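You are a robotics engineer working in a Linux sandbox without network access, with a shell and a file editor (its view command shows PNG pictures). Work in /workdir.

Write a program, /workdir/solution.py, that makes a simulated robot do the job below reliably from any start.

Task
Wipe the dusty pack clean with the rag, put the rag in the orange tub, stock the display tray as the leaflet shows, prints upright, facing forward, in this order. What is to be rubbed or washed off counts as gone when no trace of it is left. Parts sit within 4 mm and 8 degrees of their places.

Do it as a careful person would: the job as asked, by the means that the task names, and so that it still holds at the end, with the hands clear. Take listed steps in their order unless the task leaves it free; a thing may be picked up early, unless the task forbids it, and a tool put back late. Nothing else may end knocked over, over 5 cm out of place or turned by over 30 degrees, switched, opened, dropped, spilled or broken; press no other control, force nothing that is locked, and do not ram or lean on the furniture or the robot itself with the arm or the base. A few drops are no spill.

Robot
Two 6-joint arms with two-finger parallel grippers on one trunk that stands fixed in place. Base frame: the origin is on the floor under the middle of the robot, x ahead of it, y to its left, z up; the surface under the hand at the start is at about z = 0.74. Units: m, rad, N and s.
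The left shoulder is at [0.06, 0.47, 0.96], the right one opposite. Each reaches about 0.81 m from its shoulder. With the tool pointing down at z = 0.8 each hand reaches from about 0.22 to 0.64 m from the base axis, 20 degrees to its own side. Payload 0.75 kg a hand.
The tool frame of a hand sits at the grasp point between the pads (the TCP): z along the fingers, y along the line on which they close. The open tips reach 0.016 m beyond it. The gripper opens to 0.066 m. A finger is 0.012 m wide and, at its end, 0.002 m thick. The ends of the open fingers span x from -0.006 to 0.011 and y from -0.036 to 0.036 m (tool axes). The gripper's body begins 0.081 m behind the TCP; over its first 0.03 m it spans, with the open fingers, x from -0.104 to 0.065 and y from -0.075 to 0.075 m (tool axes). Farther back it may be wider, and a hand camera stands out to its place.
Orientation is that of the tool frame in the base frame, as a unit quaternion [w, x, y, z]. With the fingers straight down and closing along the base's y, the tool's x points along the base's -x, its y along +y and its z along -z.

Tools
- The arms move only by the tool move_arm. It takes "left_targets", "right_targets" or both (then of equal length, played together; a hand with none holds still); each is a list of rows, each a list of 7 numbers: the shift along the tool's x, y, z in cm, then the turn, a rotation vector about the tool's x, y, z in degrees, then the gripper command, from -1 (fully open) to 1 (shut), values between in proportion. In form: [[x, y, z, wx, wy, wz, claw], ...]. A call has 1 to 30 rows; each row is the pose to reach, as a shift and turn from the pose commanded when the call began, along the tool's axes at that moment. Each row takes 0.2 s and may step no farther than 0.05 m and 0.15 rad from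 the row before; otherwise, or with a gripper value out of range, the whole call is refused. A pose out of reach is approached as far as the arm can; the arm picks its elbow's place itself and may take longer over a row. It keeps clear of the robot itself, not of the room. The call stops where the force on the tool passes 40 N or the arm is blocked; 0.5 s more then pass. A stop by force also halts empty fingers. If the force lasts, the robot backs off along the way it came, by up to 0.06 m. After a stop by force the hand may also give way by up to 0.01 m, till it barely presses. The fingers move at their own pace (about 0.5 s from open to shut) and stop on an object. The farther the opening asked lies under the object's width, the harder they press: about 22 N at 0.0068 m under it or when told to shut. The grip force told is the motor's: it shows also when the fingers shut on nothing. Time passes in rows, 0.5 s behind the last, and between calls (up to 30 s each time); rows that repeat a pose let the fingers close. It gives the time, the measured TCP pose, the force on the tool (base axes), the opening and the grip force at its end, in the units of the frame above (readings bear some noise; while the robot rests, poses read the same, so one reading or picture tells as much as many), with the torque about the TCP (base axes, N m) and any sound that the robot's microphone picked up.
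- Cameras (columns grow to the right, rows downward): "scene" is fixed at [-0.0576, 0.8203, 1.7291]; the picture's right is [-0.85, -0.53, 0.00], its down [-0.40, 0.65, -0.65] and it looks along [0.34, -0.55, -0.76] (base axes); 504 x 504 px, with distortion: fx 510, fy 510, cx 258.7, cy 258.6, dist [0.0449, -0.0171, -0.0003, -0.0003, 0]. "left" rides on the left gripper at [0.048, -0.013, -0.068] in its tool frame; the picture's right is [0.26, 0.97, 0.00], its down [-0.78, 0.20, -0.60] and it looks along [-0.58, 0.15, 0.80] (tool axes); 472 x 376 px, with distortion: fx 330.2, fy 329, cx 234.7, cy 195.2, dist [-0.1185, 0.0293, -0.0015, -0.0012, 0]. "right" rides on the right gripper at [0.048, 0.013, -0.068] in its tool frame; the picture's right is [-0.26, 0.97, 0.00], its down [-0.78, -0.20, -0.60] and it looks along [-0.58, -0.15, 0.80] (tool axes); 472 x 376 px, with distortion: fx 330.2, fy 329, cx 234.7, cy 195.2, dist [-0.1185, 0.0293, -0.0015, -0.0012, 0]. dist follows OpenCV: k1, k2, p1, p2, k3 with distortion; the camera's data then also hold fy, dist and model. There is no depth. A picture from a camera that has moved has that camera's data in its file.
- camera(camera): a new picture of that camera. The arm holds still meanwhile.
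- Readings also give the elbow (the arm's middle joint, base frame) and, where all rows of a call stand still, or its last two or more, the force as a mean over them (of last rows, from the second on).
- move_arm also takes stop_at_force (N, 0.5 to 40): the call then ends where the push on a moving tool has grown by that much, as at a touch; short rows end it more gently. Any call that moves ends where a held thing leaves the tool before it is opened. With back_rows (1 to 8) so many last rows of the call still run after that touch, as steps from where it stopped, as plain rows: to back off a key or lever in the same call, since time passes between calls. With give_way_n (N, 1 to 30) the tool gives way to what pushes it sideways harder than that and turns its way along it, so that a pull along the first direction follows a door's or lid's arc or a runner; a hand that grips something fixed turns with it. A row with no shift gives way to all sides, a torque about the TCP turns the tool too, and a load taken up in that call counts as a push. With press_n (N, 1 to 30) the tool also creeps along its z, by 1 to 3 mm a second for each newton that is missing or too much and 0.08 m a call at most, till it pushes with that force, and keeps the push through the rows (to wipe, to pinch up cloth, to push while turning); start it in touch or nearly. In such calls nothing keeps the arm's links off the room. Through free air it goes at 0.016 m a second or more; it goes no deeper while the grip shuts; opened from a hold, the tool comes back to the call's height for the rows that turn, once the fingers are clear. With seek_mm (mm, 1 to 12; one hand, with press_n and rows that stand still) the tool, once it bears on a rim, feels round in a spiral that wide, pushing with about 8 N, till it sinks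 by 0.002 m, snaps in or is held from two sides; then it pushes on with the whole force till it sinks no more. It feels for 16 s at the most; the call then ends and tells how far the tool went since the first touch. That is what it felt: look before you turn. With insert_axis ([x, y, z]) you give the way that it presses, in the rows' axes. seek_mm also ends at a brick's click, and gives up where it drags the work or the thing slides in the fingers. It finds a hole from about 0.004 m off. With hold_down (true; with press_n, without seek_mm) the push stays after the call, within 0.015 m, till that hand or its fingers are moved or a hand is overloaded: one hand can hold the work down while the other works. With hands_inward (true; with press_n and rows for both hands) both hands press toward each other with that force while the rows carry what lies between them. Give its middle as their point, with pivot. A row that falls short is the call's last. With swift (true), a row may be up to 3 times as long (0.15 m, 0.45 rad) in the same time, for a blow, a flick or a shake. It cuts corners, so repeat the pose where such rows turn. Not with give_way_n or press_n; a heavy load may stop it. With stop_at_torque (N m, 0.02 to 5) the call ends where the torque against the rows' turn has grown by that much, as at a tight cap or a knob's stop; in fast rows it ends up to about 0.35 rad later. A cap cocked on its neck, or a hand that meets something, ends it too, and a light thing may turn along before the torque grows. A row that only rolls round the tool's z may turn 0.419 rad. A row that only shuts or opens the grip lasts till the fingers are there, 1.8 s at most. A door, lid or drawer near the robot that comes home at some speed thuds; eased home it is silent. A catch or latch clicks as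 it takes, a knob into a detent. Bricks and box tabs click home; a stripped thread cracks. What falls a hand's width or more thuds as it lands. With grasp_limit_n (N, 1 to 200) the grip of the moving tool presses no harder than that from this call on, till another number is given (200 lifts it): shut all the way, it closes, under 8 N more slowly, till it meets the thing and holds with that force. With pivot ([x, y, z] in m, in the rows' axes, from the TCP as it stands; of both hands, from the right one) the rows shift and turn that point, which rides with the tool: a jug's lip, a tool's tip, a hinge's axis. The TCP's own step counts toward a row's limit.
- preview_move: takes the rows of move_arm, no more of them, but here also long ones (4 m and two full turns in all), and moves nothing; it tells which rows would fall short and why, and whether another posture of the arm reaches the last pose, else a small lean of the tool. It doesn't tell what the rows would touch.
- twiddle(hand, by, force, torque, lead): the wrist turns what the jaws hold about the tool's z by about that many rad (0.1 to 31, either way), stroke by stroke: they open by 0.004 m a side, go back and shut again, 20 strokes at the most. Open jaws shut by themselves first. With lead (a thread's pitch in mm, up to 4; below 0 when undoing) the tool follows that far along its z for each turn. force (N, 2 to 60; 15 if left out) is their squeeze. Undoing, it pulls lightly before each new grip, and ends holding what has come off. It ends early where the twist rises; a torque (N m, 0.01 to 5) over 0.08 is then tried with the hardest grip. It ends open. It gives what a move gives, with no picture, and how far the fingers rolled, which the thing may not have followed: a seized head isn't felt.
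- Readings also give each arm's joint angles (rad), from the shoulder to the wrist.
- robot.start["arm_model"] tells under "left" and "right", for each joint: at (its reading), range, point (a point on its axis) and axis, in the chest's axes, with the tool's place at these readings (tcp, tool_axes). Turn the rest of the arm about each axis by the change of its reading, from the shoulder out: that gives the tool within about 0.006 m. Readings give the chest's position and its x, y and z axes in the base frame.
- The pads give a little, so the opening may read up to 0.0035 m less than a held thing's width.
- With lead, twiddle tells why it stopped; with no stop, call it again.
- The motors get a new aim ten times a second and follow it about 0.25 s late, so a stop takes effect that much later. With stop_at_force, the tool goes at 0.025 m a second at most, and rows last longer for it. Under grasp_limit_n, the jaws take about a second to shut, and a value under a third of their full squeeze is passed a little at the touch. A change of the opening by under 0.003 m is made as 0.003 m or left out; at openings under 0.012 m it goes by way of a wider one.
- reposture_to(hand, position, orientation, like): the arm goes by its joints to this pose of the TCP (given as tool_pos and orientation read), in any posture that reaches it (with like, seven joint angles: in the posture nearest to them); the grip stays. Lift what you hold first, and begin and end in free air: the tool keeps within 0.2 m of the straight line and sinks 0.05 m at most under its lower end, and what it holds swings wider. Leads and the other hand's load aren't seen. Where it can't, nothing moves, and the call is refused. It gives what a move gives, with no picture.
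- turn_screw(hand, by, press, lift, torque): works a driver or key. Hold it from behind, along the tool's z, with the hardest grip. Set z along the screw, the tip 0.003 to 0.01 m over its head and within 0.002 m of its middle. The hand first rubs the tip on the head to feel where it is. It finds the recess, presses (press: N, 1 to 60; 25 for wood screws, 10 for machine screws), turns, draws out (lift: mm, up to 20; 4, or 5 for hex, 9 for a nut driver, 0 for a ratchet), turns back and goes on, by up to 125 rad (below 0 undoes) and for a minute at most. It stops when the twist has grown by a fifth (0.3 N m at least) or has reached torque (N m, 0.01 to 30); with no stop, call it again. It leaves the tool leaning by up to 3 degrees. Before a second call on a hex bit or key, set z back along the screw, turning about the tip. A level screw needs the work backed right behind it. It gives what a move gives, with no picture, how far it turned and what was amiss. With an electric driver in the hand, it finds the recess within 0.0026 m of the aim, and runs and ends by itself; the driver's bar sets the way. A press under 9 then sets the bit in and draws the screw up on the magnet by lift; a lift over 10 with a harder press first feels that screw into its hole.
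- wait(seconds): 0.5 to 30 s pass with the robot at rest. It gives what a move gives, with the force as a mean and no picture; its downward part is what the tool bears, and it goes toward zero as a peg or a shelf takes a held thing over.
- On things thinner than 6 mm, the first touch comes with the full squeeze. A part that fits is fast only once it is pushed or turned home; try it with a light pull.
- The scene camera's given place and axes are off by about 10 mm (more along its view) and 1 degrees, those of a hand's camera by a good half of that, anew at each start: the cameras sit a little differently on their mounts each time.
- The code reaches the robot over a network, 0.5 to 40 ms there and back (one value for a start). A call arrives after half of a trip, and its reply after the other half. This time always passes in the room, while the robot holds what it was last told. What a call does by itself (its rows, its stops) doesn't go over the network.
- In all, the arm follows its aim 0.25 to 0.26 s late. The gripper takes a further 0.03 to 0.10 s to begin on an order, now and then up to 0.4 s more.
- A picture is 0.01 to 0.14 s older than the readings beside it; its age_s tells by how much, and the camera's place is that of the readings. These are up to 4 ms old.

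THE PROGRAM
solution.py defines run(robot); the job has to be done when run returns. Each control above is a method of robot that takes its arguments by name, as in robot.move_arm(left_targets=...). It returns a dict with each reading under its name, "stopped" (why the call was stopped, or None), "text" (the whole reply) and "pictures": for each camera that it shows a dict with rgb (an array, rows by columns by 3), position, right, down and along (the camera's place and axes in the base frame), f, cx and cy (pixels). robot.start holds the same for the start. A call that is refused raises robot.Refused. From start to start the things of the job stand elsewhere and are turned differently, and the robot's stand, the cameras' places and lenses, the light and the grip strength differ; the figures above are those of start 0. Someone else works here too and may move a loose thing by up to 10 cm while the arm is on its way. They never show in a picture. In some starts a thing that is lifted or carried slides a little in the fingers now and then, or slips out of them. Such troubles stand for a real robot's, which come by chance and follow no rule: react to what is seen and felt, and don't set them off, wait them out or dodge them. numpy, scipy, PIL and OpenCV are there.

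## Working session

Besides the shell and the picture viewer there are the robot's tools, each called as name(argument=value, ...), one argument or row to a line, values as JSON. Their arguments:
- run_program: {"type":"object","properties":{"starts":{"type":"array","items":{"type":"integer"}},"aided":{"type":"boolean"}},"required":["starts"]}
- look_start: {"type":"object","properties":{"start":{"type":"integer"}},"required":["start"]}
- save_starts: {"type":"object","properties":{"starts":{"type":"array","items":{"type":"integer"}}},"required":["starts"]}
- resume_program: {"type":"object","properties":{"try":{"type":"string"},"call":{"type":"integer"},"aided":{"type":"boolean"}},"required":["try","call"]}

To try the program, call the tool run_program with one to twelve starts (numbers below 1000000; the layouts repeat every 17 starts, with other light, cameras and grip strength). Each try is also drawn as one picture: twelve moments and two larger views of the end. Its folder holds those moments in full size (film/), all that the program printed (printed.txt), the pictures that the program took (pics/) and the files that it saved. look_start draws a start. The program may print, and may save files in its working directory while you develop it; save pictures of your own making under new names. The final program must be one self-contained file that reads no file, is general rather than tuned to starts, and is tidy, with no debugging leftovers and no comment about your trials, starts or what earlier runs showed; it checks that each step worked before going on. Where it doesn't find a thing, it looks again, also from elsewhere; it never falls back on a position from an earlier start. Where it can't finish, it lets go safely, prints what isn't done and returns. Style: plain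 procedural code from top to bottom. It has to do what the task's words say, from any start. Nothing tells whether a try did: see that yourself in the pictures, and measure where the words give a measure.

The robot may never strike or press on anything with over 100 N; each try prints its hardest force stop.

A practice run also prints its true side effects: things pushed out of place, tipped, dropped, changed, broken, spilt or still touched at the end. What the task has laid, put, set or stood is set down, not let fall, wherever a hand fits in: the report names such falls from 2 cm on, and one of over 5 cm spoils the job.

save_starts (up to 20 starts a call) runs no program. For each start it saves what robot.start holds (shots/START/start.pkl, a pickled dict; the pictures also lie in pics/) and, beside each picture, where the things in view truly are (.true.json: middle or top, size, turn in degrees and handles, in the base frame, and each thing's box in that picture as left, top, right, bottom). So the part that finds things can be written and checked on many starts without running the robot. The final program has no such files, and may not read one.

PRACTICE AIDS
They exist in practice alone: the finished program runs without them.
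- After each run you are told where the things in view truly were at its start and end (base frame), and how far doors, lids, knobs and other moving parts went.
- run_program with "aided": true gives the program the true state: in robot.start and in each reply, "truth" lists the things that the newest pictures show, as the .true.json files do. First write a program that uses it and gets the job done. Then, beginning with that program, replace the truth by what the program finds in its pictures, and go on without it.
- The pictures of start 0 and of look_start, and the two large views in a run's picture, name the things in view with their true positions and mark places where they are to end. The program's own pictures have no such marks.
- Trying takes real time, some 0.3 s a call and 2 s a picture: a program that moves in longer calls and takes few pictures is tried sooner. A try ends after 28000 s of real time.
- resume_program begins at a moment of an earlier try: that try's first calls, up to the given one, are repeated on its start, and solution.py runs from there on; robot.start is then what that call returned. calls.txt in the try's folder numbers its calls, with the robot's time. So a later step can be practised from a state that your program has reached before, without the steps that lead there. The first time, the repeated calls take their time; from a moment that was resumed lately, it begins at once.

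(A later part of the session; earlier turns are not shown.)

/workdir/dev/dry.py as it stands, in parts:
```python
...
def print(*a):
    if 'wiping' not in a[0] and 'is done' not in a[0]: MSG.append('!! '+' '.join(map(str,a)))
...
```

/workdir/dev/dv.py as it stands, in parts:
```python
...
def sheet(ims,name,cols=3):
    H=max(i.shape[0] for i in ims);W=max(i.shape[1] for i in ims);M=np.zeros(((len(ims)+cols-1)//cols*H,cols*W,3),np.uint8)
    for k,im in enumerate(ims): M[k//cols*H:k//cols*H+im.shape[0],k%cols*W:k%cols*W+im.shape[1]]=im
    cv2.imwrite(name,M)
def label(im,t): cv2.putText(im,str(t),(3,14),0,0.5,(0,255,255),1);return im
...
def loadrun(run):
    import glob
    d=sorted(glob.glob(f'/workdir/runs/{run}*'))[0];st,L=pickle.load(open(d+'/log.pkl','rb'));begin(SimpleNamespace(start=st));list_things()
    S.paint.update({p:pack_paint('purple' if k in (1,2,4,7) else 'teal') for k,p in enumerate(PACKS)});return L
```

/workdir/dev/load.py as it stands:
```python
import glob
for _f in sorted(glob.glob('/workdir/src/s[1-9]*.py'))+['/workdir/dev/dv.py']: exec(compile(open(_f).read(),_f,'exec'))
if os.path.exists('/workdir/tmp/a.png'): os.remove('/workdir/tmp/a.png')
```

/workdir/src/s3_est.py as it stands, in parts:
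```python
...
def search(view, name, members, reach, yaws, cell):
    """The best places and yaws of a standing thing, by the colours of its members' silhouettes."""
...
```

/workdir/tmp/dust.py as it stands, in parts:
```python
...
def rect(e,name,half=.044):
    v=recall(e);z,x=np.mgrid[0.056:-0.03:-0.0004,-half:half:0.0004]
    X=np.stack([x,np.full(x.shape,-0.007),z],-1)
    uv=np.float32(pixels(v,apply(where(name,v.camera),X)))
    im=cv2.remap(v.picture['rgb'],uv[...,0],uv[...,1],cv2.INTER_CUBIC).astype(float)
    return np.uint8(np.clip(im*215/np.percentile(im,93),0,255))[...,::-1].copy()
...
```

```bash
cd /workdir && ls && cat mk.sh && wc -l src/*.py && ls -d runs/* 2>/dev/null | tail -15; ls | head -50; cat tmp/dust.py; cat dev/full.py
```

```text
__pycache__
dev
dry.sh
mk.sh
mont.py
notes.txt
pics
runs
shots
solution.py
src
start0
tmp
#!/bin/bash
# mk.sh [extra files]: build solution.py from src + extras
cd /workdir; cat src/s[1-9]*.py "$@" > solution.py
   188 src/s1_geom.py
   162 src/s2_shapes.py
   426 src/s3_est.py
   289 src/s4_motion.py
   272 src/s5_find.py
   298 src/s6_grip.py
   151 src/s7_wipe.py
   371 src/s7z_loose.py
   262 src/s8_stock.py
   119 src/s9_run.py
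  2538 total
runs/026_start2014
runs/026_start2015
runs/026_start2017
runs/026_start2019
runs/026_start2021
runs/026_start2022
runs/027_start1020
runs/027_start1027
runs/027_start1029
runs/027_start1031
runs/027_start1042
runs/027_start2008
runs/027_start2013
runs/027_start2019
runs/027_start2021
__pycache__
dev
dry.sh
mk.sh
mont.py
notes.txt
pics
runs
shots
solution.py
src
start0
tmp
exec(open('/workdir/dev/load.py').read())
import re
def rect(e,name,half=.044):
    v=recall(e);z,x=np.mgrid[0.056:-0.03:-0.0004,-half:half:0.0004]
    X=np.stack([x,np.full(x.shape,-0.007),z],-1)
    uv=np.float32(pixels(v,apply(where(name,v.camera),X)))
    im=cv2.remap(v.picture['rgb'],uv[...,0],uv[...,1],cv2.INTER_CUBIC).astype(float)
    return np.uint8(np.clip(im*215/np.percentile(im,93),0,255))[...,::-1].copy()
if __name__=='__main__':
  cols=[]
  for d in sorted(glob.glob(f'/workdir/runs/{sys.argv[1]}_*'))[eval(sys.argv[2])]:
    N=open(d+'/notes.txt').read()
    m=[re.search(r' n(\d+) c\d+\] '+k,N) for k in ('purple','shown pack 4','taken over','shown pack 1')]
    if not all(m): continue
    L=loadrun(os.path.basename(d));i=[int(k.group(1))-1 for k in m]
    cols.append([label(rect(L[i[0]-1],'pack 4'),d[-4:]),rect(L[i[1]],'pack 4'),rect(L[i[2]+1],'pack 4'),rect(L[i[3]],'pack 1')])
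  sheet([c[k] for k in range(4) for c in cols],'tmp/a.png',len(cols))

_run=run
NO=int(os.getcwd().split('start')[-1]) if 'start' in os.getcwd() else 5000
class Done(Exception): pass
if NO<1000:
    def wipe(): pass
    def put_rag_away(): pass
elif NO<2000 or NO in (2008,2019,2013,2021):
    def draw_tray_near():
        note('idle');S.robot.wait(seconds=10);note('idle');S.robot.wait(seconds=10);note('idle')
        for a,d in ((25,25),(5,30)):
            M=where(DUSTY)
            if aim_camera('right',apply(M,(0,0,.012)),.15,slant(yaw_of(M)+(90+a)*DEG,d)): confirm(snap('right'),'carton')
        raise Done
def final_truth():
    T=[t for c in ('scene',) for t in S.robot.camera(camera=c).get('truth',[])]
    P=lambda t:pose(t.get('centre',t.get('top')))@rz(t['yaw']*DEG)
    tr=[t for t in T if t['name']=='display tray']
    if not tr: return
    I=inv(P(tr[0])@shift(z=-.0272));out=[]
    seats=[shift(x,0,.003)@slot(k) for x in LANES.values() for k in range(4)]+[shift(x,0,.0302) for x in LANES.values()]+[shift(x/1000,y/1000,.0345+(.075 if n=='sign' else .03)) for n,(x,y) in SOCKETS.items()]
    for t in T:
        if any(w in t['name'] for w in('pack','rack','sign','price')):
            M=I@P(t);d=min((M[:3,3]-s[:3,3] for s in seats),key=norm)*1000;out.append(f"{t['name'].split()[-1][:2]}{norm(d):.1f}"+(f"({d[0]:+.0f}{d[1]:+.0f}{d[2]:+.0f}/{yaw_of(M)/DEG:.0f}/{t['tilt']})" if norm(d)>2.5 else '') if norm(d)<30 else t['name'].split()[-1][:2]+'?')
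    _print(*out);note('final',*out)
def run(robot):
    try: _run(Counted(robot))
    except Done: pass
    except Exception as e:
        import traceback;note('crash',traceback.format_exc());print('CRASH',repr(e),[f.name for f in traceback.extract_tb(e.__traceback__)][2:])
    finally: final_truth();note('end',f'cpu {time.process_time():.0f}');dump()
```

```bash
cd /workdir && cat src/s1_geom.py src/s2_shapes.py src/s3_est.py
```

```text
"""Wipe the dusty pack, put the rag in the tub and stock the display tray.

The left arm wipes and takes the packs out of their carton. The right arm sets the
racks, takes each pack over in mid-air, and plugs in the sign and the tickets.
One Kalman filter holds the errors of both arms and of the cameras together with the
poses of all things; every picture corrects it by the outlines and prints it shows.
What slips or is moved is sought again, picked up and passed between the hands until
the right hand holds it as its place needs.

A thing's own frame has x to its right, y to its back and z up. Units: m, rad, N, s.
"""
from types import SimpleNamespace

import cv2
import numpy as np
from numpy.linalg import inv, norm
from scipy.spatial import ConvexHull
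from scipy.spatial.distance import cdist
from scipy.spatial.transform import Rotation

S = SimpleNamespace()
RANDOM = np.random.default_rng(0)
TABLE = 0.74
DEG = np.pi / 180
SIDE = {"left": 1, "right": -1}
OTHER = {"left": "right", "right": "left"}


class Trouble(Exception):
    """A step did not work."""


class Moved(Trouble):
    """A thing is no longer where it was seen."""


class Lost(Trouble):
    """A thing that no hand holds is not where it should be."""


class Dropped(Trouble):
    """What a hand held has left it."""


# ---------------------------------------------------------------- geometry

def turn(w):
    return cv2.Rodrigues(np.array(w, float))[0]


def turn_of(R):
    return cv2.Rodrigues(np.ascontiguousarray(R[:3, :3]))[0].ravel()


def pose(p=(0, 0, 0), R=None):
    M = np.eye(4)
    M[:3, 3] = p
    if R is not None:
        M[:3, :3] = R[:3, :3]
    return M


def shift(x=0.0, y=0.0, z=0.0):
    return pose((x, y, z))


def rx(a):
    return pose(R=turn((a, 0, 0)))


def ry(a):
    return pose(R=turn((0, a, 0)))


def rz(a):
    return pose(R=turn((0, 0, a)))


def nudge(d):
    return pose(d[:3], turn(d[3:]))


def nudge_of(M):
    return np.r_[M[:3, 3], turn_of(M)]


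def apply(M, X):
    return np.asarray(X, float) @ M[:3, :3].T + M[:3, 3]


def adjoint(M):
    R, (x, y, z) = M[:3, :3], M[:3, 3]
    A = np.zeros((6, 6))
    A[:3, :3] = A[3:, 3:] = R
    A[:3, 3:] = np.array([[0, -z, y], [z, 0, -x], [-y, x, 0]]) @ R
    return A


def wrap(a):
    return (a + np.pi) % (2 * np.pi) - np.pi


def unit(v):
    return v / (norm(v, axis=-1, keepdims=True) + 1e-12)


def ramp(v, low, high):
    return np.clip((v - low) / (high - low), 0, 1).astype(np.float32)


def on_table(x, y, yaw):
    return shift(x, y, TABLE) @ rz(yaw)


def yaw_of(M):
    return np.arctan2(M[1, 0], M[0, 0])


def between(A, B, share):
    """The pose that share of the way from A to B."""
    return A @ nudge(share * nudge_of(inv(A) @ B))


def from_quaternion(q):
    v = np.array(q[1:], float)
    return turn(unit(v) * 2 * np.arctan2(norm(v), q[0]))


def to_quaternion(M):
    R = M[:3, :3]
    skew = np.array([R[2, 1] - R[1, 2], R[0, 2] - R[2, 0], R[1, 0] - R[0, 1]])
    K = np.block([[np.trace(R), skew], [skew[:, None], R + R.T - np.trace(R) * np.eye(3)]])
    return np.linalg.eigh(K)[1][:, -1].tolist()


# ---------------------------------------------------------------- the arms' kinematics

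SHOULDER = {hand: np.array([0.06, 0.47 * side, 0.96]) for hand, side in SIDE.items()}
UPPER_ARM, FOREARM, HAND = np.array([0.0595, 0, 0.3]), 0.3, 0.1998
LOWEST = np.array([-3.05, -1.81, 0.035, -3.05, -1.83, -3.05])
HIGHEST = np.array([3.05, 1.22, 3.1, 3.05, 2.19, 3.05])
DOWN = np.diag([-1.0, 1, -1, 1])


def chain(hand, q):
    """The tool's pose, and a point on each joint's axis with its direction."""
    links = {2: UPPER_ARM, 4: np.array([0, 0, FOREARM])}
    p, R, points, axes = SHOULDER[hand], np.eye(3), [], []
    for k in range(6):
        if k in links:
            p = p + R @ links[k]
        axis = np.array((0, 0, -SIDE[hand]) if k in (0, 3, 5) else (0, 1, 0), float)
        points.append(p)
        axes.append(R @ axis)
        R = R @ turn(axis * q[k])
    return pose(p + HAND * R[:, 2], R), np.array(points), np.array(axes)


def solve(hand, M, near=None):
    """Joint angles for a tool pose, elbow up; None where the wrist is too far."""
    w = M[:3, 3] - HAND * M[:3, 2] - SHOULDER[hand]
    upper, kink = norm(UPPER_ARM), np.arctan2(UPPER_ARM[0], UPPER_ARM[2])
    c = (w @ w - upper ** 2 - FOREARM ** 2) / (2 * upper * FOREARM)
    if abs(c) > 1:
        return None
    bend, heading, s = np.arccos(c), np.arctan2(w[1], w[0]), -SIDE[hand]
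    lift = (np.arctan2(np.hypot(w[0], w[1]), w[2]) - kink
            - np.arctan2(FOREARM * np.sin(bend), upper + FOREARM * c))
    W = (turn((0, 0, heading)) @ turn((0, lift + bend + kink, 0))).T @ M[:3, :3]
    q = np.array([s * heading, lift, bend + kink, s * np.arctan2(W[1, 2], W[0, 2]),
                  np.arccos(np.clip(W[2, 2], -1, 1)), s * np.arctan2(W[2, 1], -W[2, 0])])
    flipped = np.r_[q[:3], wrap(q[3] + np.pi), -q[4], wrap(q[5] + np.pi)]
    if near is not None and abs(flipped - near).sum() < abs(q - near).sum():
        return flipped
    return q


def gravity_torques(hand, q):
    """What the weight of the links puts on each joint, N m."""
    M, points, axes = chain(hand, q)
    masses = ((0.8, (points[1] + points[2]) / 2, 2), (0.9, (points[2] + points[4]) / 2, 3),
              (0.75, apply(M, (-0.01, 0, -0.125)), 6))
    torques = np.zeros(6)
    for mass, centre, joints in masses:
        d = centre - points[:joints]
        torques[:joints] -= 9.81 * mass * (d[:, 1] * axes[:joints, 0] - d[:, 0] * axes[:joints, 1])
    return torques


# ---------------------------------------------------------------- shapes, as convex parts in mm

def box(x0, x1, y0, y1, z0, z1):
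    return [(x, y, z) for x in (x0, x1) for y in (y0, y1) for z in (z0, z1)]


def rounded(a, b, r, z):
    return [(sx * (a - r + r * np.cos(t)), sy * (b - r + r * np.sin(t)), z)
            for sx in (-1, 1) for sy in (-1, 1) for t in np.linspace(0, np.pi / 2, 4)]


def planes_of(parts):
    planes = [np.unique(ConvexHull(part).equations.round(7), axis=0) for part in parts]
    most = max(len(p) for p in planes)
    return np.array([np.vstack([p] + [p[:1]] * (most - len(p))) for p in planes])


def shape(colour, outlined, plain=(), step=4.0, **traits):
    """A shape whose outlined parts have that colour; plain parts only hide and block.

    A search looks for the sought parts: strict is what a gap in their colour costs, apart what
    that colour round them costs. The arms keep clear of the solid parts; the hiding parts hide other things.
    What is printed does not show edge on."""
    traits = {"sought": outlined, "strict": 1.0, "apart": 1.0, "printed": False, "slack": 0.0005,
              "solid": [*outlined, *plain], "hiding": [*outlined, *plain], **traits}
    outlined, plain, sought, solid, hiding = (
        [np.array(part, float) / 1000 for part in parts]
        for parts in (outlined, plain, traits.pop("sought"), traits.pop("solid"), traits.pop("hiding")))
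    points, along, face1, face2 = edge_samples(outlined, step / 1000)
    corners = np.vstack(solid)
    middle = (corners.min(0) + corners.max(0)) / 2
    return SimpleNamespace(colour=colour, outlined=outlined, planes=planes_of(outlined + plain), sought=sought,
                           points=points, along=along, face1=face1, face2=face2, solid=planes_of(solid),
                           hiding=planes_of(hiding), middle=middle, radius=norm(corners - middle, axis=1).max(),
                           skin=np.vstack([corners, edge_samples(solid, 0.015)[0]]), **traits)


def edge_samples(parts, step):
    """Points along the parts' edges, with each edge's direction and the normals of its two faces."""
    samples = []
    for corners in parts:
        hull = ConvexHull(corners)
        for face, (triangle, neighbours) in enumerate(zip(hull.simplices, hull.neighbors)):
            for k, other in enumerate(neighbours):
                n1, n2 = hull.equations[face, :3], hull.equations[other, :3]
                a, b = corners[triangle[k - 1]], corners[triangle[k - 2]]
                count = round(norm(b - a) / step)
                if other > face and n1 @ n2 < 0.9999:
                    samples += [(a + (b - a) * (i + 0.5) / count, unit(b - a), n1, n2) for i in range(count)]
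    return np.reshape(samples, (-1, 4, 3)).transpose(1, 0, 2)


def finger_parts(side):
    def section(z):
        t = (16 - z) / 46
        return [(x, side * y, z) for x in (-1.5 - 16 * t, 8.6 + 9.3 * t) for y in (4.3 * t, 1.6 + 20 * t)]
    return [section(16) + section(-24)], [section(-24) + section(-62)]


def rack_parts(x=0):
    parts = [box(x - 48, x + 48, -86, 85.5, 0, 2), box(x - 48, x - 46.5, -79, 79, 0, 33),
             box(x + 46.5, x + 48, -79, 79, 0, 33)]
    profile = ((-4.5, 0), (6.6, 0), (-4.5, 10), (5.4, 47), (19.2, 47), (10.2, 54.3), (16.8, 54.3))
    for fin in range(5):
        parts.append([(x + dx, 36 * fin - 81.4 + y, z) for dx in (-44.3, 44.3) for y, z in profile])
    return parts


SOCKETS = {"purple ticket": (-52, -112.3), "blue ticket": (52, -112.3), "sign": (0, 112.3)}


def walls(a, b, thick, height):
    return [box(*sorted((s * a, s * (a - thick))), -b, b, 0, height) for s in (-1, 1)] + [
        box(-a, a, *sorted((s * b, s * (b - thick))), 0, height) for s in (-1, 1)]


def tray_shape():
    rim = sum((rounded(121.5 - inset, 107.5 - inset, 12.6 - inset, z)
               for inset, z in ((0.6, 47.8), (0, 49.8), (0.3, 52.9), (3.7, 55))), [])
    sockets = [box(x - 12, x + 12, y - 4.3, y + 4.3, 31.2, 54.4) for x, y in SOCKETS.values()]
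    body = rounded(103, 87.8, 4, 0) + rounded(113, 97.8, 7, 48)
    return shape("grey", [rim] + sockets, [body], apart=3, solid=walls(121.5, 107.5, 11, 55) + sockets,
                 hiding=walls(121.5, 107.5, 10, 55))


def tub_shape():
    body = rounded(73, 73, 14, 0) + rounded(77.5, 77.5, 17.7, 5) + rounded(79.2, 79.2, 17.7, 37)
    return shape("orange", [body], solid=walls(79, 79, 3, 37))


def pack_shape():
    """A pillow pack, known by the stripes on its two crinkled seals and the band across its front."""
    stripes = (  # y and z of each stripe's middle, and the slopes of its y along x and z
        (-0.8, 58.3, -0.22, -0.17), (-0.7, 59.8, 0.14, -0.05), (0.3, 60.0, 0.06, 0.14),
        (2.0, 58.7, 0.01, 0.11), (1.1, 58.9, -0.1, 0.06), (-0.3, 58.6, -0.05, -0.13),
        (-1.3, -58.1, -0.03, 0.18), (-0.9, -58.7, -0.06, 0.02), (-0.5, -58.4, 0.09, -0.02),
        (-0.7, -58.7, -0.07, 0.01), (0.3, -59.2, -0.01, 0.05), (-0.6, -59.2, -0.1, -0.06))
    corners = [(dx - 0.564 * dz, dy, dz) for dx in (-3.9, 3.9) for dy in (-0.3, 0.3) for dz in (-3.9, 3.9)]
    prints = [[(13.78 * (k % 6) - 31.9 + dx, y + dy + along * dx + up * dz, z + dz) for dx, dy, dz in corners]
              for k, (y, z, along, up) in enumerate(stripes)]
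    band = ((-43.2, -1.6), (-30, -7.7), (-15, -7.3), (15, -7.1), (30, -7.8), (43.2, -1.1))
    for ends in zip(band, band[1:]):
        prints.append([(x, y + dy, z + 0.121 * x) for x, y in ends for dy in (-0.8, -0.3) for z in (-17.0, 8.9)])
    crackers = [(r * np.cos(t), y, r * np.sin(t)) for t in np.arange(10) * np.pi / 5
                for r, y in ((42, -1), (42, 3), (27, -5.5), (30, 7))]
    pillow = box(-43, 43, -1, 1, -62, 62) + box(-28, 28, -9, 9, -38, 38)
    return shape("print", prints, [crackers], 5, sought=prints[:6], strict=0.3,
                 printed=True, slack=0.0006, solid=[pillow],
                 hiding=[*prints[12:], crackers, box(-43, 43, -1, 1, 54.5, 63)])


def card_shape(colour, half_width, bottom, top):
    """A sign or a ticket: a plate on a flat stem."""
    return shape(colour, [box(-half_width, half_width, -1.5, 1.5, bottom, top), box(-9, 9, -1.5, 1.5, 0, bottom)],
                 step=3, strict=0.3, slack=0.0008)


def label_shape():
    """A ticket known by its white label, for where its outline is lost against the racks."""
    plate = [box(-28, 28, -1.4, 1.5, 25, 60), box(-9, 9, -1.4, 1.5, 0, 25)]
    return shape("label", [box(-23.3, 23.3, -1.6, -1.5, 28.5, 55)], plate, 2, printed=True)


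def leaflet_shape():
    sheet = [(x, y + dy, z) for x in (-210, 210) for dy in (0, 2) for y, z in ((0, 0), (134, 265))]
    return shape("white", [sheet], step=12, strict=0.4, solid=[sheet + box(-210, 210, 130, 134, 0, 2)])


def stand_shape():
    """The robot's own stand and the feet of its arms, in the base frame; the arms refuse to come close to them."""
    def parts(more):
        feet = [[(60 + (78 + more) * np.cos(t), y + (78 + more) * np.sin(t), z) for t in np.arange(8) * np.pi / 4
                 for z in (835, 990)] for y in (-470, 470)]
        return [box(-200, 172 + more, -620, 620, 600, 835 + more)] + feet

    return shape(None, [], parts(0), solid=parts(14))


# ---------------------------------------------------------------- paint: colour, side (-1 front), points, weight

def dabs(colour, side, x, z, depth, weight=1.0):
    return colour, side, np.c_[x, np.full(len(x), side * depth), z] / 1000, weight


def pack_paint(ink):
    across = np.arange(-33, 34, 13.2)
    x, z = grid(np.arange(-32, 33, 16), (-33, -24, -8, 4, 16, 32)).T
    disc = np.hypot(x, z) < 38
    bare = disc & (abs(z + 4) > 15)
    return [*(dabs(ink, side, *grid(across + 2.5, (-58.8, 59.2)).T, 0, 2) for side in (-1, 1)),
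            dabs(ink, -1, *grid(across, (-11, 3)).T, 7),
            dabs("pale", -1, x[bare], z[bare], 6, 0.7), dabs("pale", 1, x[disc], z[disc], 7, 0.6)]


def card_paint(ink, label, half_width, bottom, top):
    x, z = grid(np.r_[np.linspace(2.5 - half_width, half_width - 2.5, 6), -6, 6],
                np.r_[np.linspace(3, bottom - 6, 4), np.linspace(bottom + 2, top - 2.5, 5)]).T
    card = (z > bottom) | (abs(x) < 9)
    inner = (abs(x) < half_width - 5) & (z > bottom + 4) & (z < top - 5)
    return [dabs(ink, -1, x[card & ~inner], z[card & ~inner], 1.5), dabs(label, -1, x[inner], z[inner], 1.5),
            dabs(ink, 1, x[card], z[card], 1.5)]

# ---------------------------------------------------------------- what is known of arms and things

def enter(name, parent, M, spread, form=None):
    """Put a frame at M in its parent, with that spread in its 3 shifts and 3 turns."""
    if name not in S.things:
        size = len(S.x)
        S.things[name] = SimpleNamespace(at=slice(size, size + 6), form=form, arm=None)
        S.x, S.P = np.pad(S.x, (0, 6)), np.pad(S.P, (0, 6))
    thing = S.things[name]
    thing.parent, thing.pose, thing.known = parent, M, True
    S.x[thing.at] = S.P[thing.at, :] = S.P[:, thing.at] = 0
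    loosen(name, spread)


def loosen(name, spread):
    at = S.things[name].at
    S.P[at, at] += np.diag(np.square(spread))


def spread_of(shifts, degrees):
    return np.r_[np.broadcast_to(shifts, 3), np.broadcast_to(degrees, 3) * DEG]


def flat(distance, degrees):
    return spread_of((distance, distance, 0), (0, 0, degrees))


def frame(name):
    """Pose of a frame, and how it twists in the room with each state of the filter."""
    if name is None:
        return np.eye(4), np.zeros((6, len(S.x)))
< truncated lines 383-477 >
...008), 0.5))
        for side in (-1, 1):
            enter(f"{hand} finger {side}", hand, np.eye(4), np.zeros(6), shape("black", *finger_parts(side), step=2))
    note_reply(start)


# ---------------------------------------------------------------- pictures

BLOOM = 0.35  # pixels by which all edges of a thing may seem to lie too far out or in


def filled_in(mask):
    return cv2.morphologyEx(mask, cv2.MORPH_CLOSE, np.ones((7, 7), np.uint8))


def view_of(camera, picture):
    """A picture with its lens and, for each colour, how much every pixel has of it."""
    rgb = picture["rgb"].astype(np.float32)
    soft = cv2.GaussianBlur(rgb, (0, 0), 0.7)
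    logs = np.log(soft + 6)
    blue, green = logs[..., 2] - logs[..., 0], logs[..., 1] - (logs[..., 0] + logs[..., 2]) / 2
    bright = soft.max(2)
    wood = (abs(blue + 0.52) < 0.2) & (abs(green - 0.075) < 0.06) & (bright > 110)
    if wood.mean() > 0.05:
        S.cast[camera] = np.median(blue[wood]) + 0.5, np.median(green[wood]) - 0.075
    blue, green = blue - S.cast[camera][0], green - S.cast[camera][1]
    colours = {
        "black": ramp(bright, 95, 45),
        "grey": ramp(blue, -0.15, 0.0) * ramp(blue, 0.6, 0.45) * ramp(abs(green - 0.04), 0.14, 0.1) * ramp(bright, 70, 100),
        "white": ramp(abs(blue + 0.07), 0.2, 0.13) * ramp(abs(green), 0.14, 0.08) * ramp(bright, 90, 120),
        "blue": ramp(blue - np.interp(bright, (30, 50, 95, 135), (0.5, 0, 0, 0.6)), -0.22, 0.08) * ramp(green, -0.15, -0.05),
        "cool": ramp(blue, -0.36, -0.14) * ramp(bright, 35, 55),
        "purple": ramp(green, -0.1, -0.3) * ramp(blue, -0.45, -0.2),
        "red": ramp(green, -0.12, -0.3) * ramp(blue, -0.4, -0.7),
        "yellow": ramp(green, 0.18, 0.27) * ramp(blue, -0.4, -0.7),
        "orange": ramp(blue, -0.62, -0.8) * ramp(green, -0.25, -0.15) * ramp(green, 0.1, 0.05),
        "green": ramp(green, 0.09, 0.16) * ramp(abs(blue + 0.05), 0.35, 0.25) * ramp(bright, 60, 90),
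        "label": ramp(blue, 0.2, 0.0) * ramp(green, -0.16, -0.06) * ramp(bright, 35, 55),
        "teal": ramp(blue, 0.28, 0.55) * ramp(green, -0.1, 0.05),
        "pale": ramp(blue / 2 + green, -0.16, -0.1) * ramp(blue, -0.02, -0.1) * ramp(bright, 60, 90),
    }
    robot = ramp(bright, 95, 75) * ramp(abs(blue), 0.35, 0.25) * ramp(abs(green), 0.16, 0.1)
    colours["sign"] = filled_in(np.maximum(colours["red"], colours["yellow"]))
    colours["print"] = np.maximum(colours["teal"], colours["purple"])
    colours["paper"] = colours["label"] * ramp(blue, -0.4, -0.28) * (1 - robot)
    return SimpleNamespace(camera=camera + " camera", picture=picture, rgb=rgb, colours=colours, robot=robot,
                           covered=cv2.erode(cv2.blur(robot, (3, 3)), np.ones((5, 5))),
                           light=cv2.GaussianBlur((rgb / 255) ** 2.2, (0, 0), 0.7), size=np.array(rgb.shape[1::-1]))


def snap(camera):
    picture = S.robot.camera(camera=camera)["pictures"][camera]
    if camera in SIDE:
        note_arm(camera, read_camera(picture) @ inv(S.mount[camera]))
    return view_of(camera, picture)


def pixels(view, X):
    """Where points, given in the camera's frame, show; far outside if they do not."""
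    p = view.picture
    x, y = np.moveaxis(X[..., :2] / np.maximum(X[..., 2:], 0.005), -1, 0)
    x, y = np.clip(x, -1.5, 1.5), np.clip(y, -1.5, 1.5)
    r = np.minimum(x * x + y * y, 1.5)
    k1, k2, p1, p2, k3 = p.get("dist", np.zeros(5))
    gain = 1 + r * (k1 + r * (k2 + r * k3))
    return np.stack([p["f"] * (x * gain + 2 * p1 * x * y + p2 * (r + 2 * x * x)) + p["cx"],
                     p.get("fy", p["f"]) * (y * gain + p1 * (r + 2 * y * y) + 2 * p2 * x * y) + p["cy"]], -1)


def in_picture(view, uv, margin=0):
    return ((uv >= margin) & (uv <= view.size - 1 - margin)).all(-1)


def sample(image, uv):
    return cv2.remap(image, uv.astype(np.float32), None, cv2.INTER_LINEAR, borderMode=cv2.BORDER_REPLICATE)


def first_hits(planes, eye, rays):
    """For each ray, at what multiple of it the first of the convex parts is met."""
    gap = -(planes[..., :3] @ eye + planes[..., 3])
    rate = (rays @ planes[..., :3].reshape(-1, 3).T).reshape(len(rays), *gap.shape) + 1e-12
    t = gap / rate
    enters, leaves = np.where(rate < 0, t, -np.inf).max(2), np.where(rate > 0, t, np.inf).min(2)
    return np.where((enters < leaves) & (leaves > 0), enters, np.inf).min(1)


def hidden(view, X, skip=()):
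    """Which points of the room the known things hide from the camera."""
    eye = where(view.camera)[:3, 3]
    rays, covered = X - eye, np.zeros(len(X), bool)
    for name in family_of_all():
        if name not in skip:
            M, form = where(name), S.things[name].form
            near = norm(np.cross(unit(rays), apply(M, form.middle) - eye), axis=1) < form.radius
            if near.any():
                reach = first_hits(form.hiding, apply(inv(M), eye), rays[near] @ M[:3, :3])
                covered[near] |= reach < 1 - 0.001 / norm(rays[near], axis=1)
    return covered


def family_of_all():
    return [name for name, thing in S.things.items() if thing.form and thing.known]


def outline(view, name):
    """The samples of a thing's outline that should show, with their outward directions."""
    form, M, C = S.things[name].form, where(name), where(view.camera)
    eye = apply(inv(M), C[:3, 3])
    rays = form.points - eye
    keep = ((form.face1 * rays).sum(1) < 0) != ((form.face2 * rays).sum(1) < 0)
    uv = pixels(view, apply(inv(C) @ M, form.points))
    keep &= in_picture(view, uv, 3)
    if form.colour != "black":
        keep &= sample(view.covered, uv[None])[0] < 0.8
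    if form.printed:
        keep &= abs(unit(rays)[:, 1]) > 0.3
    index = np.nonzero(keep)[0]
    rays, far = rays[index], norm(rays[index], axis=1)
    out = unit(np.cross(form.along[index], rays))
    out *= np.sign((out * (form.face1 + form.face2)[index]).sum(1))[:, None]
    keep = first_hits(form.planes, eye, rays) > 1 - 0.0004 / far
    for angle in (0.002, 0.008):
        keep &= np.isinf(first_hits(form.planes[:len(form.outlined)], eye, rays + out * far[:, None] * angle))
    index, out, far = index[keep], out[keep], far[keep, None]
    keep = np.ones(len(index), bool)
    for angle in (-0.008, 0.008):
        keep &= ~hidden(view, apply(M, form.points[index] + out * far * angle), [name])
    return form.points[index[keep]], form.along[index[keep]], out[keep]


def find_edges(view, name, samples, span):
    """Look along each sample's normal for the rim of the thing's colour.

    Gives the normals, how far out the rim lies in pixels, and how clear it is."""
    points, along, out = samples
    to_camera = where(name, view.camera)
    uv, ahead, beside = pixels(view, apply(to_camera, [points, points + along * 1e-4, points + out * 1e-4]))
    normal = unit((ahead - uv)[:, ::-1] * (1, -1))
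    normal *= np.sign((normal * (beside - uv)).sum(1))[:, None]
    steps = np.arange(-span - 3, span + 3.1, 0.5)
    line = uv[:, None] + steps[:, None] * normal[:, None]
    has, light = sample(view.colours[S.things[name].form.colour], line), sample(view.light, line)
    slope = norm(light[:, 7:-5] - light[:, 5:-7], axis=2) + 1e-6
    drop = np.clip(np.maximum(has[:, :-12], has[:, 3:-9]) - np.minimum(has[:, 12:], has[:, 9:-3]), 0, 1)
    if span <= 3:
        contrast = slope / (norm(light[:, 6:-6], axis=2) + 0.03)
        drop = np.maximum(drop, 0.5 * has[:, 2:-10] * ramp(contrast, 0.05, 0.12))
    drop *= in_picture(view, line[:, 6:-6], 2)
    steps, row = steps[6:-6], np.arange(len(uv))[:, None]
    best = (drop ** 2 * np.sqrt(slope / slope.max(1, keepdims=True)) * np.exp(-0.5 * (steps / span) ** 2)).argmax(1)
    clear, best = drop[row[:, 0], best], best.astype(float)
    for _ in range(2):
        around = np.clip(best.round().astype(int)[:, None] + np.arange(-3, 4), 0, len(steps) - 1)
        weight = (slope[row, around] / slope[row, around].max(1, keepdims=True)) ** 3
        best = (weight * around).sum(1) / weight.sum(1)
    return normal, steps[0] + best / 2, np.where(clear > 0.3, clear, 0)


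def adjust(view, names, spans):
    """Correct the filter so that the outlines of these things lie on the picture's edges.

    Gives how surprising the correction was, as a squared number of spreads."""
    before, size = S.x.copy(), len(S.x)
    for k, span in enumerate(spans):
        if k == 0 or (span != spans[k - 1] and spans[k - 1] > 4):
            samples = {name: outline(view, name) for name in names}
        C, K = frame(view.camera)
        H, pull = np.zeros((size, size)), np.zeros(size)
        for name in names:
            if len(samples[name][0]):
                M, J = frame(name)
                normal, offset, clear = find_edges(view, name, samples[name], span)
                X = apply(inv(C) @ M, samples[name][0])
                slope = np.c_[normal, -(normal * X[:, :2]).sum(1) / X[:, 2]] * view.picture["f"] / X[:, 2:]
                slope = slope @ (inv(M) @ C)[:3, :3].T
                rows = np.c_[slope, np.cross(samples[name][0], slope), np.ones(len(X))]
                noise = max(0.7, span / 4)
                weight = clear / noise ** 2 / (1 + (offset / noise) ** 2)
                h, g = rows.T @ (rows * weight[:, None]), rows.T @ (weight * offset)
                floor = inv(np.eye(7) + h @ np.diag(np.r_[spread_of(0.0001, 0.05), BLOOM] ** 2))[:6]
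                J = adjoint(inv(M)) @ (J - K)
                H += J.T @ floor @ h[:, :6] @ J
                pull += J.T @ floor @ g
        gain = inv(np.eye(size) + H @ S.P)
        force = gain @ (pull + H @ (S.x - before))
        S.x = before + S.P @ force
    S.P = S.P @ gain
    S.P = (S.P + S.P.T) / 2
    return force @ (S.x - before)


def agreement(view, names):
    """How many outline samples of these things should show, and the share that does."""
    fits = [np.zeros(0)]
    for name in names:
        samples = outline(view, name)
        if len(samples[0]):
            _, offset, clear = find_edges(view, name, samples, 3)
            slack = S.things[name].form.slack * view.picture["f"] / norm(where(name, view.camera)[:3, 3])
            fits.append((clear > 0) & (abs(offset) < 1.2 + slack))
    fits = np.concatenate(fits)
    return len(fits), fits.sum() / max(len(fits), 1)


def remember():
    return S.x.copy(), S.P.copy(), {name: dict(vars(thing)) for name, thing in S.things.items()}


def restore(memory):
    S.x, S.P = memory[0].copy(), memory[1].copy()
    for name, fields in memory[2].items():
        vars(S.things[name]).update(fields)


def spans_for(view, members):
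    """Search widths in pixels, from what is in doubt down to the finest."""
    widest = 0
    for name in members:
        spread, form = doubt(name, view.camera), S.things[name].form
        far = max(norm(apply(where(name, view.camera), form.middle)), 0.08)
        lever = norm(form.middle) + form.radius / 2
        widest = max(widest, 2.5 * (spread[:3].max() + lever * spread[3:].max()) * view.picture["f"] / far)
    return [span for span in (40, 40, 28, 20, 14, 10, 10, 7, 5, 5) if span < widest + 3] + [3, 3, 3]


def lock_on(view, name, members, least, spans=None):
    """Fit the members' outlines, and keep the result only if the picture bears it out."""
    memory = remember()
    surprise = adjust(view, members, spans or spans_for(view, members))
    count, share = agreement(view, members)
    if count >= least and share >= 0.64 and surprise < 30 + 3 * len(members):
        return count * share
    restore(memory)
    return 0


def holds_true(view, names, least):
    """Whether the picture bears out these things' poses as they stand."""
    count, share = agreement(view, names)
    return count >= least and share > 0.7


def grid(*axes):
    return np.stack(np.meshgrid(*axes), -1).reshape(-1, len(axes))


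def steps_to(reach, step):
    return np.arange(-round(reach / step), round(reach / step) + 1) * step


def best_matches(view, root, names, turns, shifts, width):
    """Turns and shifts in the root's frame, ranked by how well the things' colours then end at their outlines."""
    to_camera, sides, found = where(root, view.camera), [], []
    for name in names:
        points, _, out = outline(view, name)
        sides += [(view.colours[S.things[name].form.colour], sign, apply(where(name, root), points - sign * width * out))
                  for sign in (-1, 1) if len(points)]
    for R in turns if sides else ():
        score = sum(sign * sample(colour, pixels(view, apply(to_camera, apply(R, X) + shifts[:, None]))).sum(1)
                    for colour, sign, X in sides)
        found.append((score.max(), pose(shifts[score.argmax()]) @ R))
    return [D for _, D in sorted(found, key=lambda entry: -entry[0])]


def search(view, name, members, reach, yaws, cell):
    """The best places and yaws of a standing thing, by the colours of its members' silhouettes."""
    root, C = where(name), where(view.camera)
    eye, steps, found = C[:3, 3], np.round(np.broadcast_to(reach, 2) / cell).astype(int), []
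    upright = on_table(*root[:2, 3], 0)
    layers = []
    for member in members:
        form, inside = S.things[member].form, where(member, name)
        corners = [apply(inside, part) for part in form.sought]
        height = TABLE + np.vstack(corners)[:, 2].mean()
        half = int((1.15 * norm(np.vstack(corners)[:, :2], axis=1).max() + 0.04) / cell)
        gx, gy = np.meshgrid(*(np.arange(-n - half, n + half + 1) * cell for n in steps), indexing="ij")
        X = np.stack([gx + root[0, 3], gy + root[1, 3], np.full(gx.shape, height)], -1)
        uv = pixels(view, apply(inv(C), X))
        has = sample(view.colours[form.colour], uv) * in_picture(view, uv)
        lacks = (1 - has) * (1 - sample(view.robot, uv)) * in_picture(view, uv)
        layers.append((corners, height, half, has.astype(np.float32), (has - form.strict * lacks).astype(np.float32)))
    for yaw in yaws:
        score = 0
        for corners, height, half, has, evidence in layers:
            mask = np.zeros((2 * half + 1, 2 * half + 1), np.uint8)
            for part in corners:
                rays = apply(upright @ rz(yaw), part) - eye
                spots = (eye + rays * (height - eye[2]) / np.minimum(rays[:, 2:], -0.02) - root[:3, 3]) / cell + half
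                cv2.fillConvexPoly(mask, cv2.convexHull((spots[:, 1::-1] * 16).astype(np.int32)), 1, shift=4)
            ring = cv2.dilate(mask, np.ones((7, 7), np.uint8)) - cv2.dilate(mask, np.ones((3, 3), np.uint8))
            score += (cv2.matchTemplate(evidence, mask.astype(np.float32), cv2.TM_CCORR)
                      - form.apart * cv2.matchTemplate(has, ring.astype(np.float32), cv2.TM_CCORR)) / max(mask.sum(), 1)
        spot = np.unravel_index(score.argmax(), score.shape)
        found.append((score.max() / len(layers), *(root[:2, 3] + (np.array(spot) - steps) * cell), yaw))
    return sorted(found, reverse=True)


def fingers(hand):
    return [f"{hand} finger {side}" for side in (-1, 1)]
```

```bash
cd /workdir && cat > tmp/dust3.py <<'E'
exec(open('/workdir/tmp/dust.py').read().split("if __name__")[0])
cols=[]
for d in sorted(glob.glob(f'/workdir/runs/{sys.argv[1]}_*')):
    N=open(d+'/notes.txt').read()
    m=re.search(r' n(\d+) c\d+\] purple',N)
    L=loadrun(os.path.basename(d));i=int(m.group(1))-1
    cols.append([label(rect(L[i-1],'pack 4'),d[-4:]),rect(L[-2],'pack 4'),rect(L[-1],'pack 4')])
    print(d[-4:],re.findall(r'wiped.*',N))
sheet([c[k] for k in range(3) for c in cols],'tmp/a.png',len(cols))
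E
python3 tmp/dust3.py 027 | cut -c1-400
```

```text
1020 ['wiped 14.0 0.390 0.390 1.7 | op 10.7 66.0', 'wiped 12.2 0.064 0.427 11.9 | op 10.7 66.0', 'wiped 22.1 0.030 0.409 0.2 | op 10.6 66.0', 'wiped 20.4 0.017 0.402 0.1 | op 10.6 66.0', 'wiped 18.5 0.016 0.404 0.4 | op 10.6 66.0']
1027 ['wiped 14.0 0.418 0.418 4.7 | op 9.9 66.0', 'wiped 16.7 0.054 0.413 10.6 | op 9.9 66.0', 'wiped 25.3 0.052 0.389 0.1 | op 9.9 66.0', 'wiped 23.5 0.018 0.396 0.2 | op 9.9 66.0']
1029 ['wiped 14.0 0.414 0.414 3.7 | op 11.2 66.1', 'wiped 15.7 0.059 0.424 11.5 | op 11.2 66.1', 'wiped 25.2 0.042 0.430 0.4 | op 11.2 66.1', 'wiped 23.6 0.022 0.432 0.3 | op 11.2 66.1']
1031 ['wiped 14.0 0.394 0.394 2.5 | op 9.4 66.0', 'wiped 14.5 0.030 0.388 3.1 | op 9.2 66.0', 'wiped 15.6 0.031 0.397 3.8 | op 9.2 66.0', 'wiped 17.4 0.019 0.399 2.9 | op 9.2 66.0']
1042 ['wiped 14.0 0.383 0.383 1.5 | op 8.0 66.1', 'wiped 12.0 0.053 0.351 8.9 | op 8.0 66.1', 'wiped 18.9 0.015 0.359 0.1 | op 8.0 66.1', 'wiped 17.0 0.034 0.346 3.2 | op 8.0 66.1', 'wiped 18.2 0.014 0.348 0.5 | op 8.0 66.1']
2008 ['wiped 14.0 0.355 0.355 5.0 | op 8.9 65.9', 'wiped 17.0 0.055 0.334 11.5 | op 8.9 65.9', 'wiped 26.6 0.023 0.325 0.5 | op 8.9 65.9', 'wiped 25.0 0.008 0.321 0.0 | op 8.9 65.9']
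2013 ['wiped 14.0 0.398 0.398 6.1 | op 10.9 65.9', 'wiped 18.1 0.045 0.379 3.1 | op 10.9 65.9', 'wiped 19.2 0.011 0.382 0.5 | op 10.9 65.9', 'wiped 17.7 0.015 0.385 1.0 | op 10.9 65.9']
2019 ['wiped 14.0 0.097 0.097 14.0 | op 10.3 65.9', 'wiped 26.0 0.153 0.183 0 | op 10.1 65.9', 'wiped 24.0 0.042 0.184 9.1 | op 10.1 65.9', 'wiped 31.1 0.031 0.170 0.2 | op 10.1 65.9']
2021 ['wiped 14.0 0.378 0.378 0.5 | op 9.1 66.0', 'wiped 11.0 0.061 0.408 11.0 | op 9.1 66.0', 'wiped 20.0 0.052 0.414 0.3 | op 9.1 66.0', 'wiped 18.2 0.031 0.406 4.6 | op 9.1 66.0', 'wiped 20.9 0.011 0.410 0.3 | op 9.1 66.0']
```

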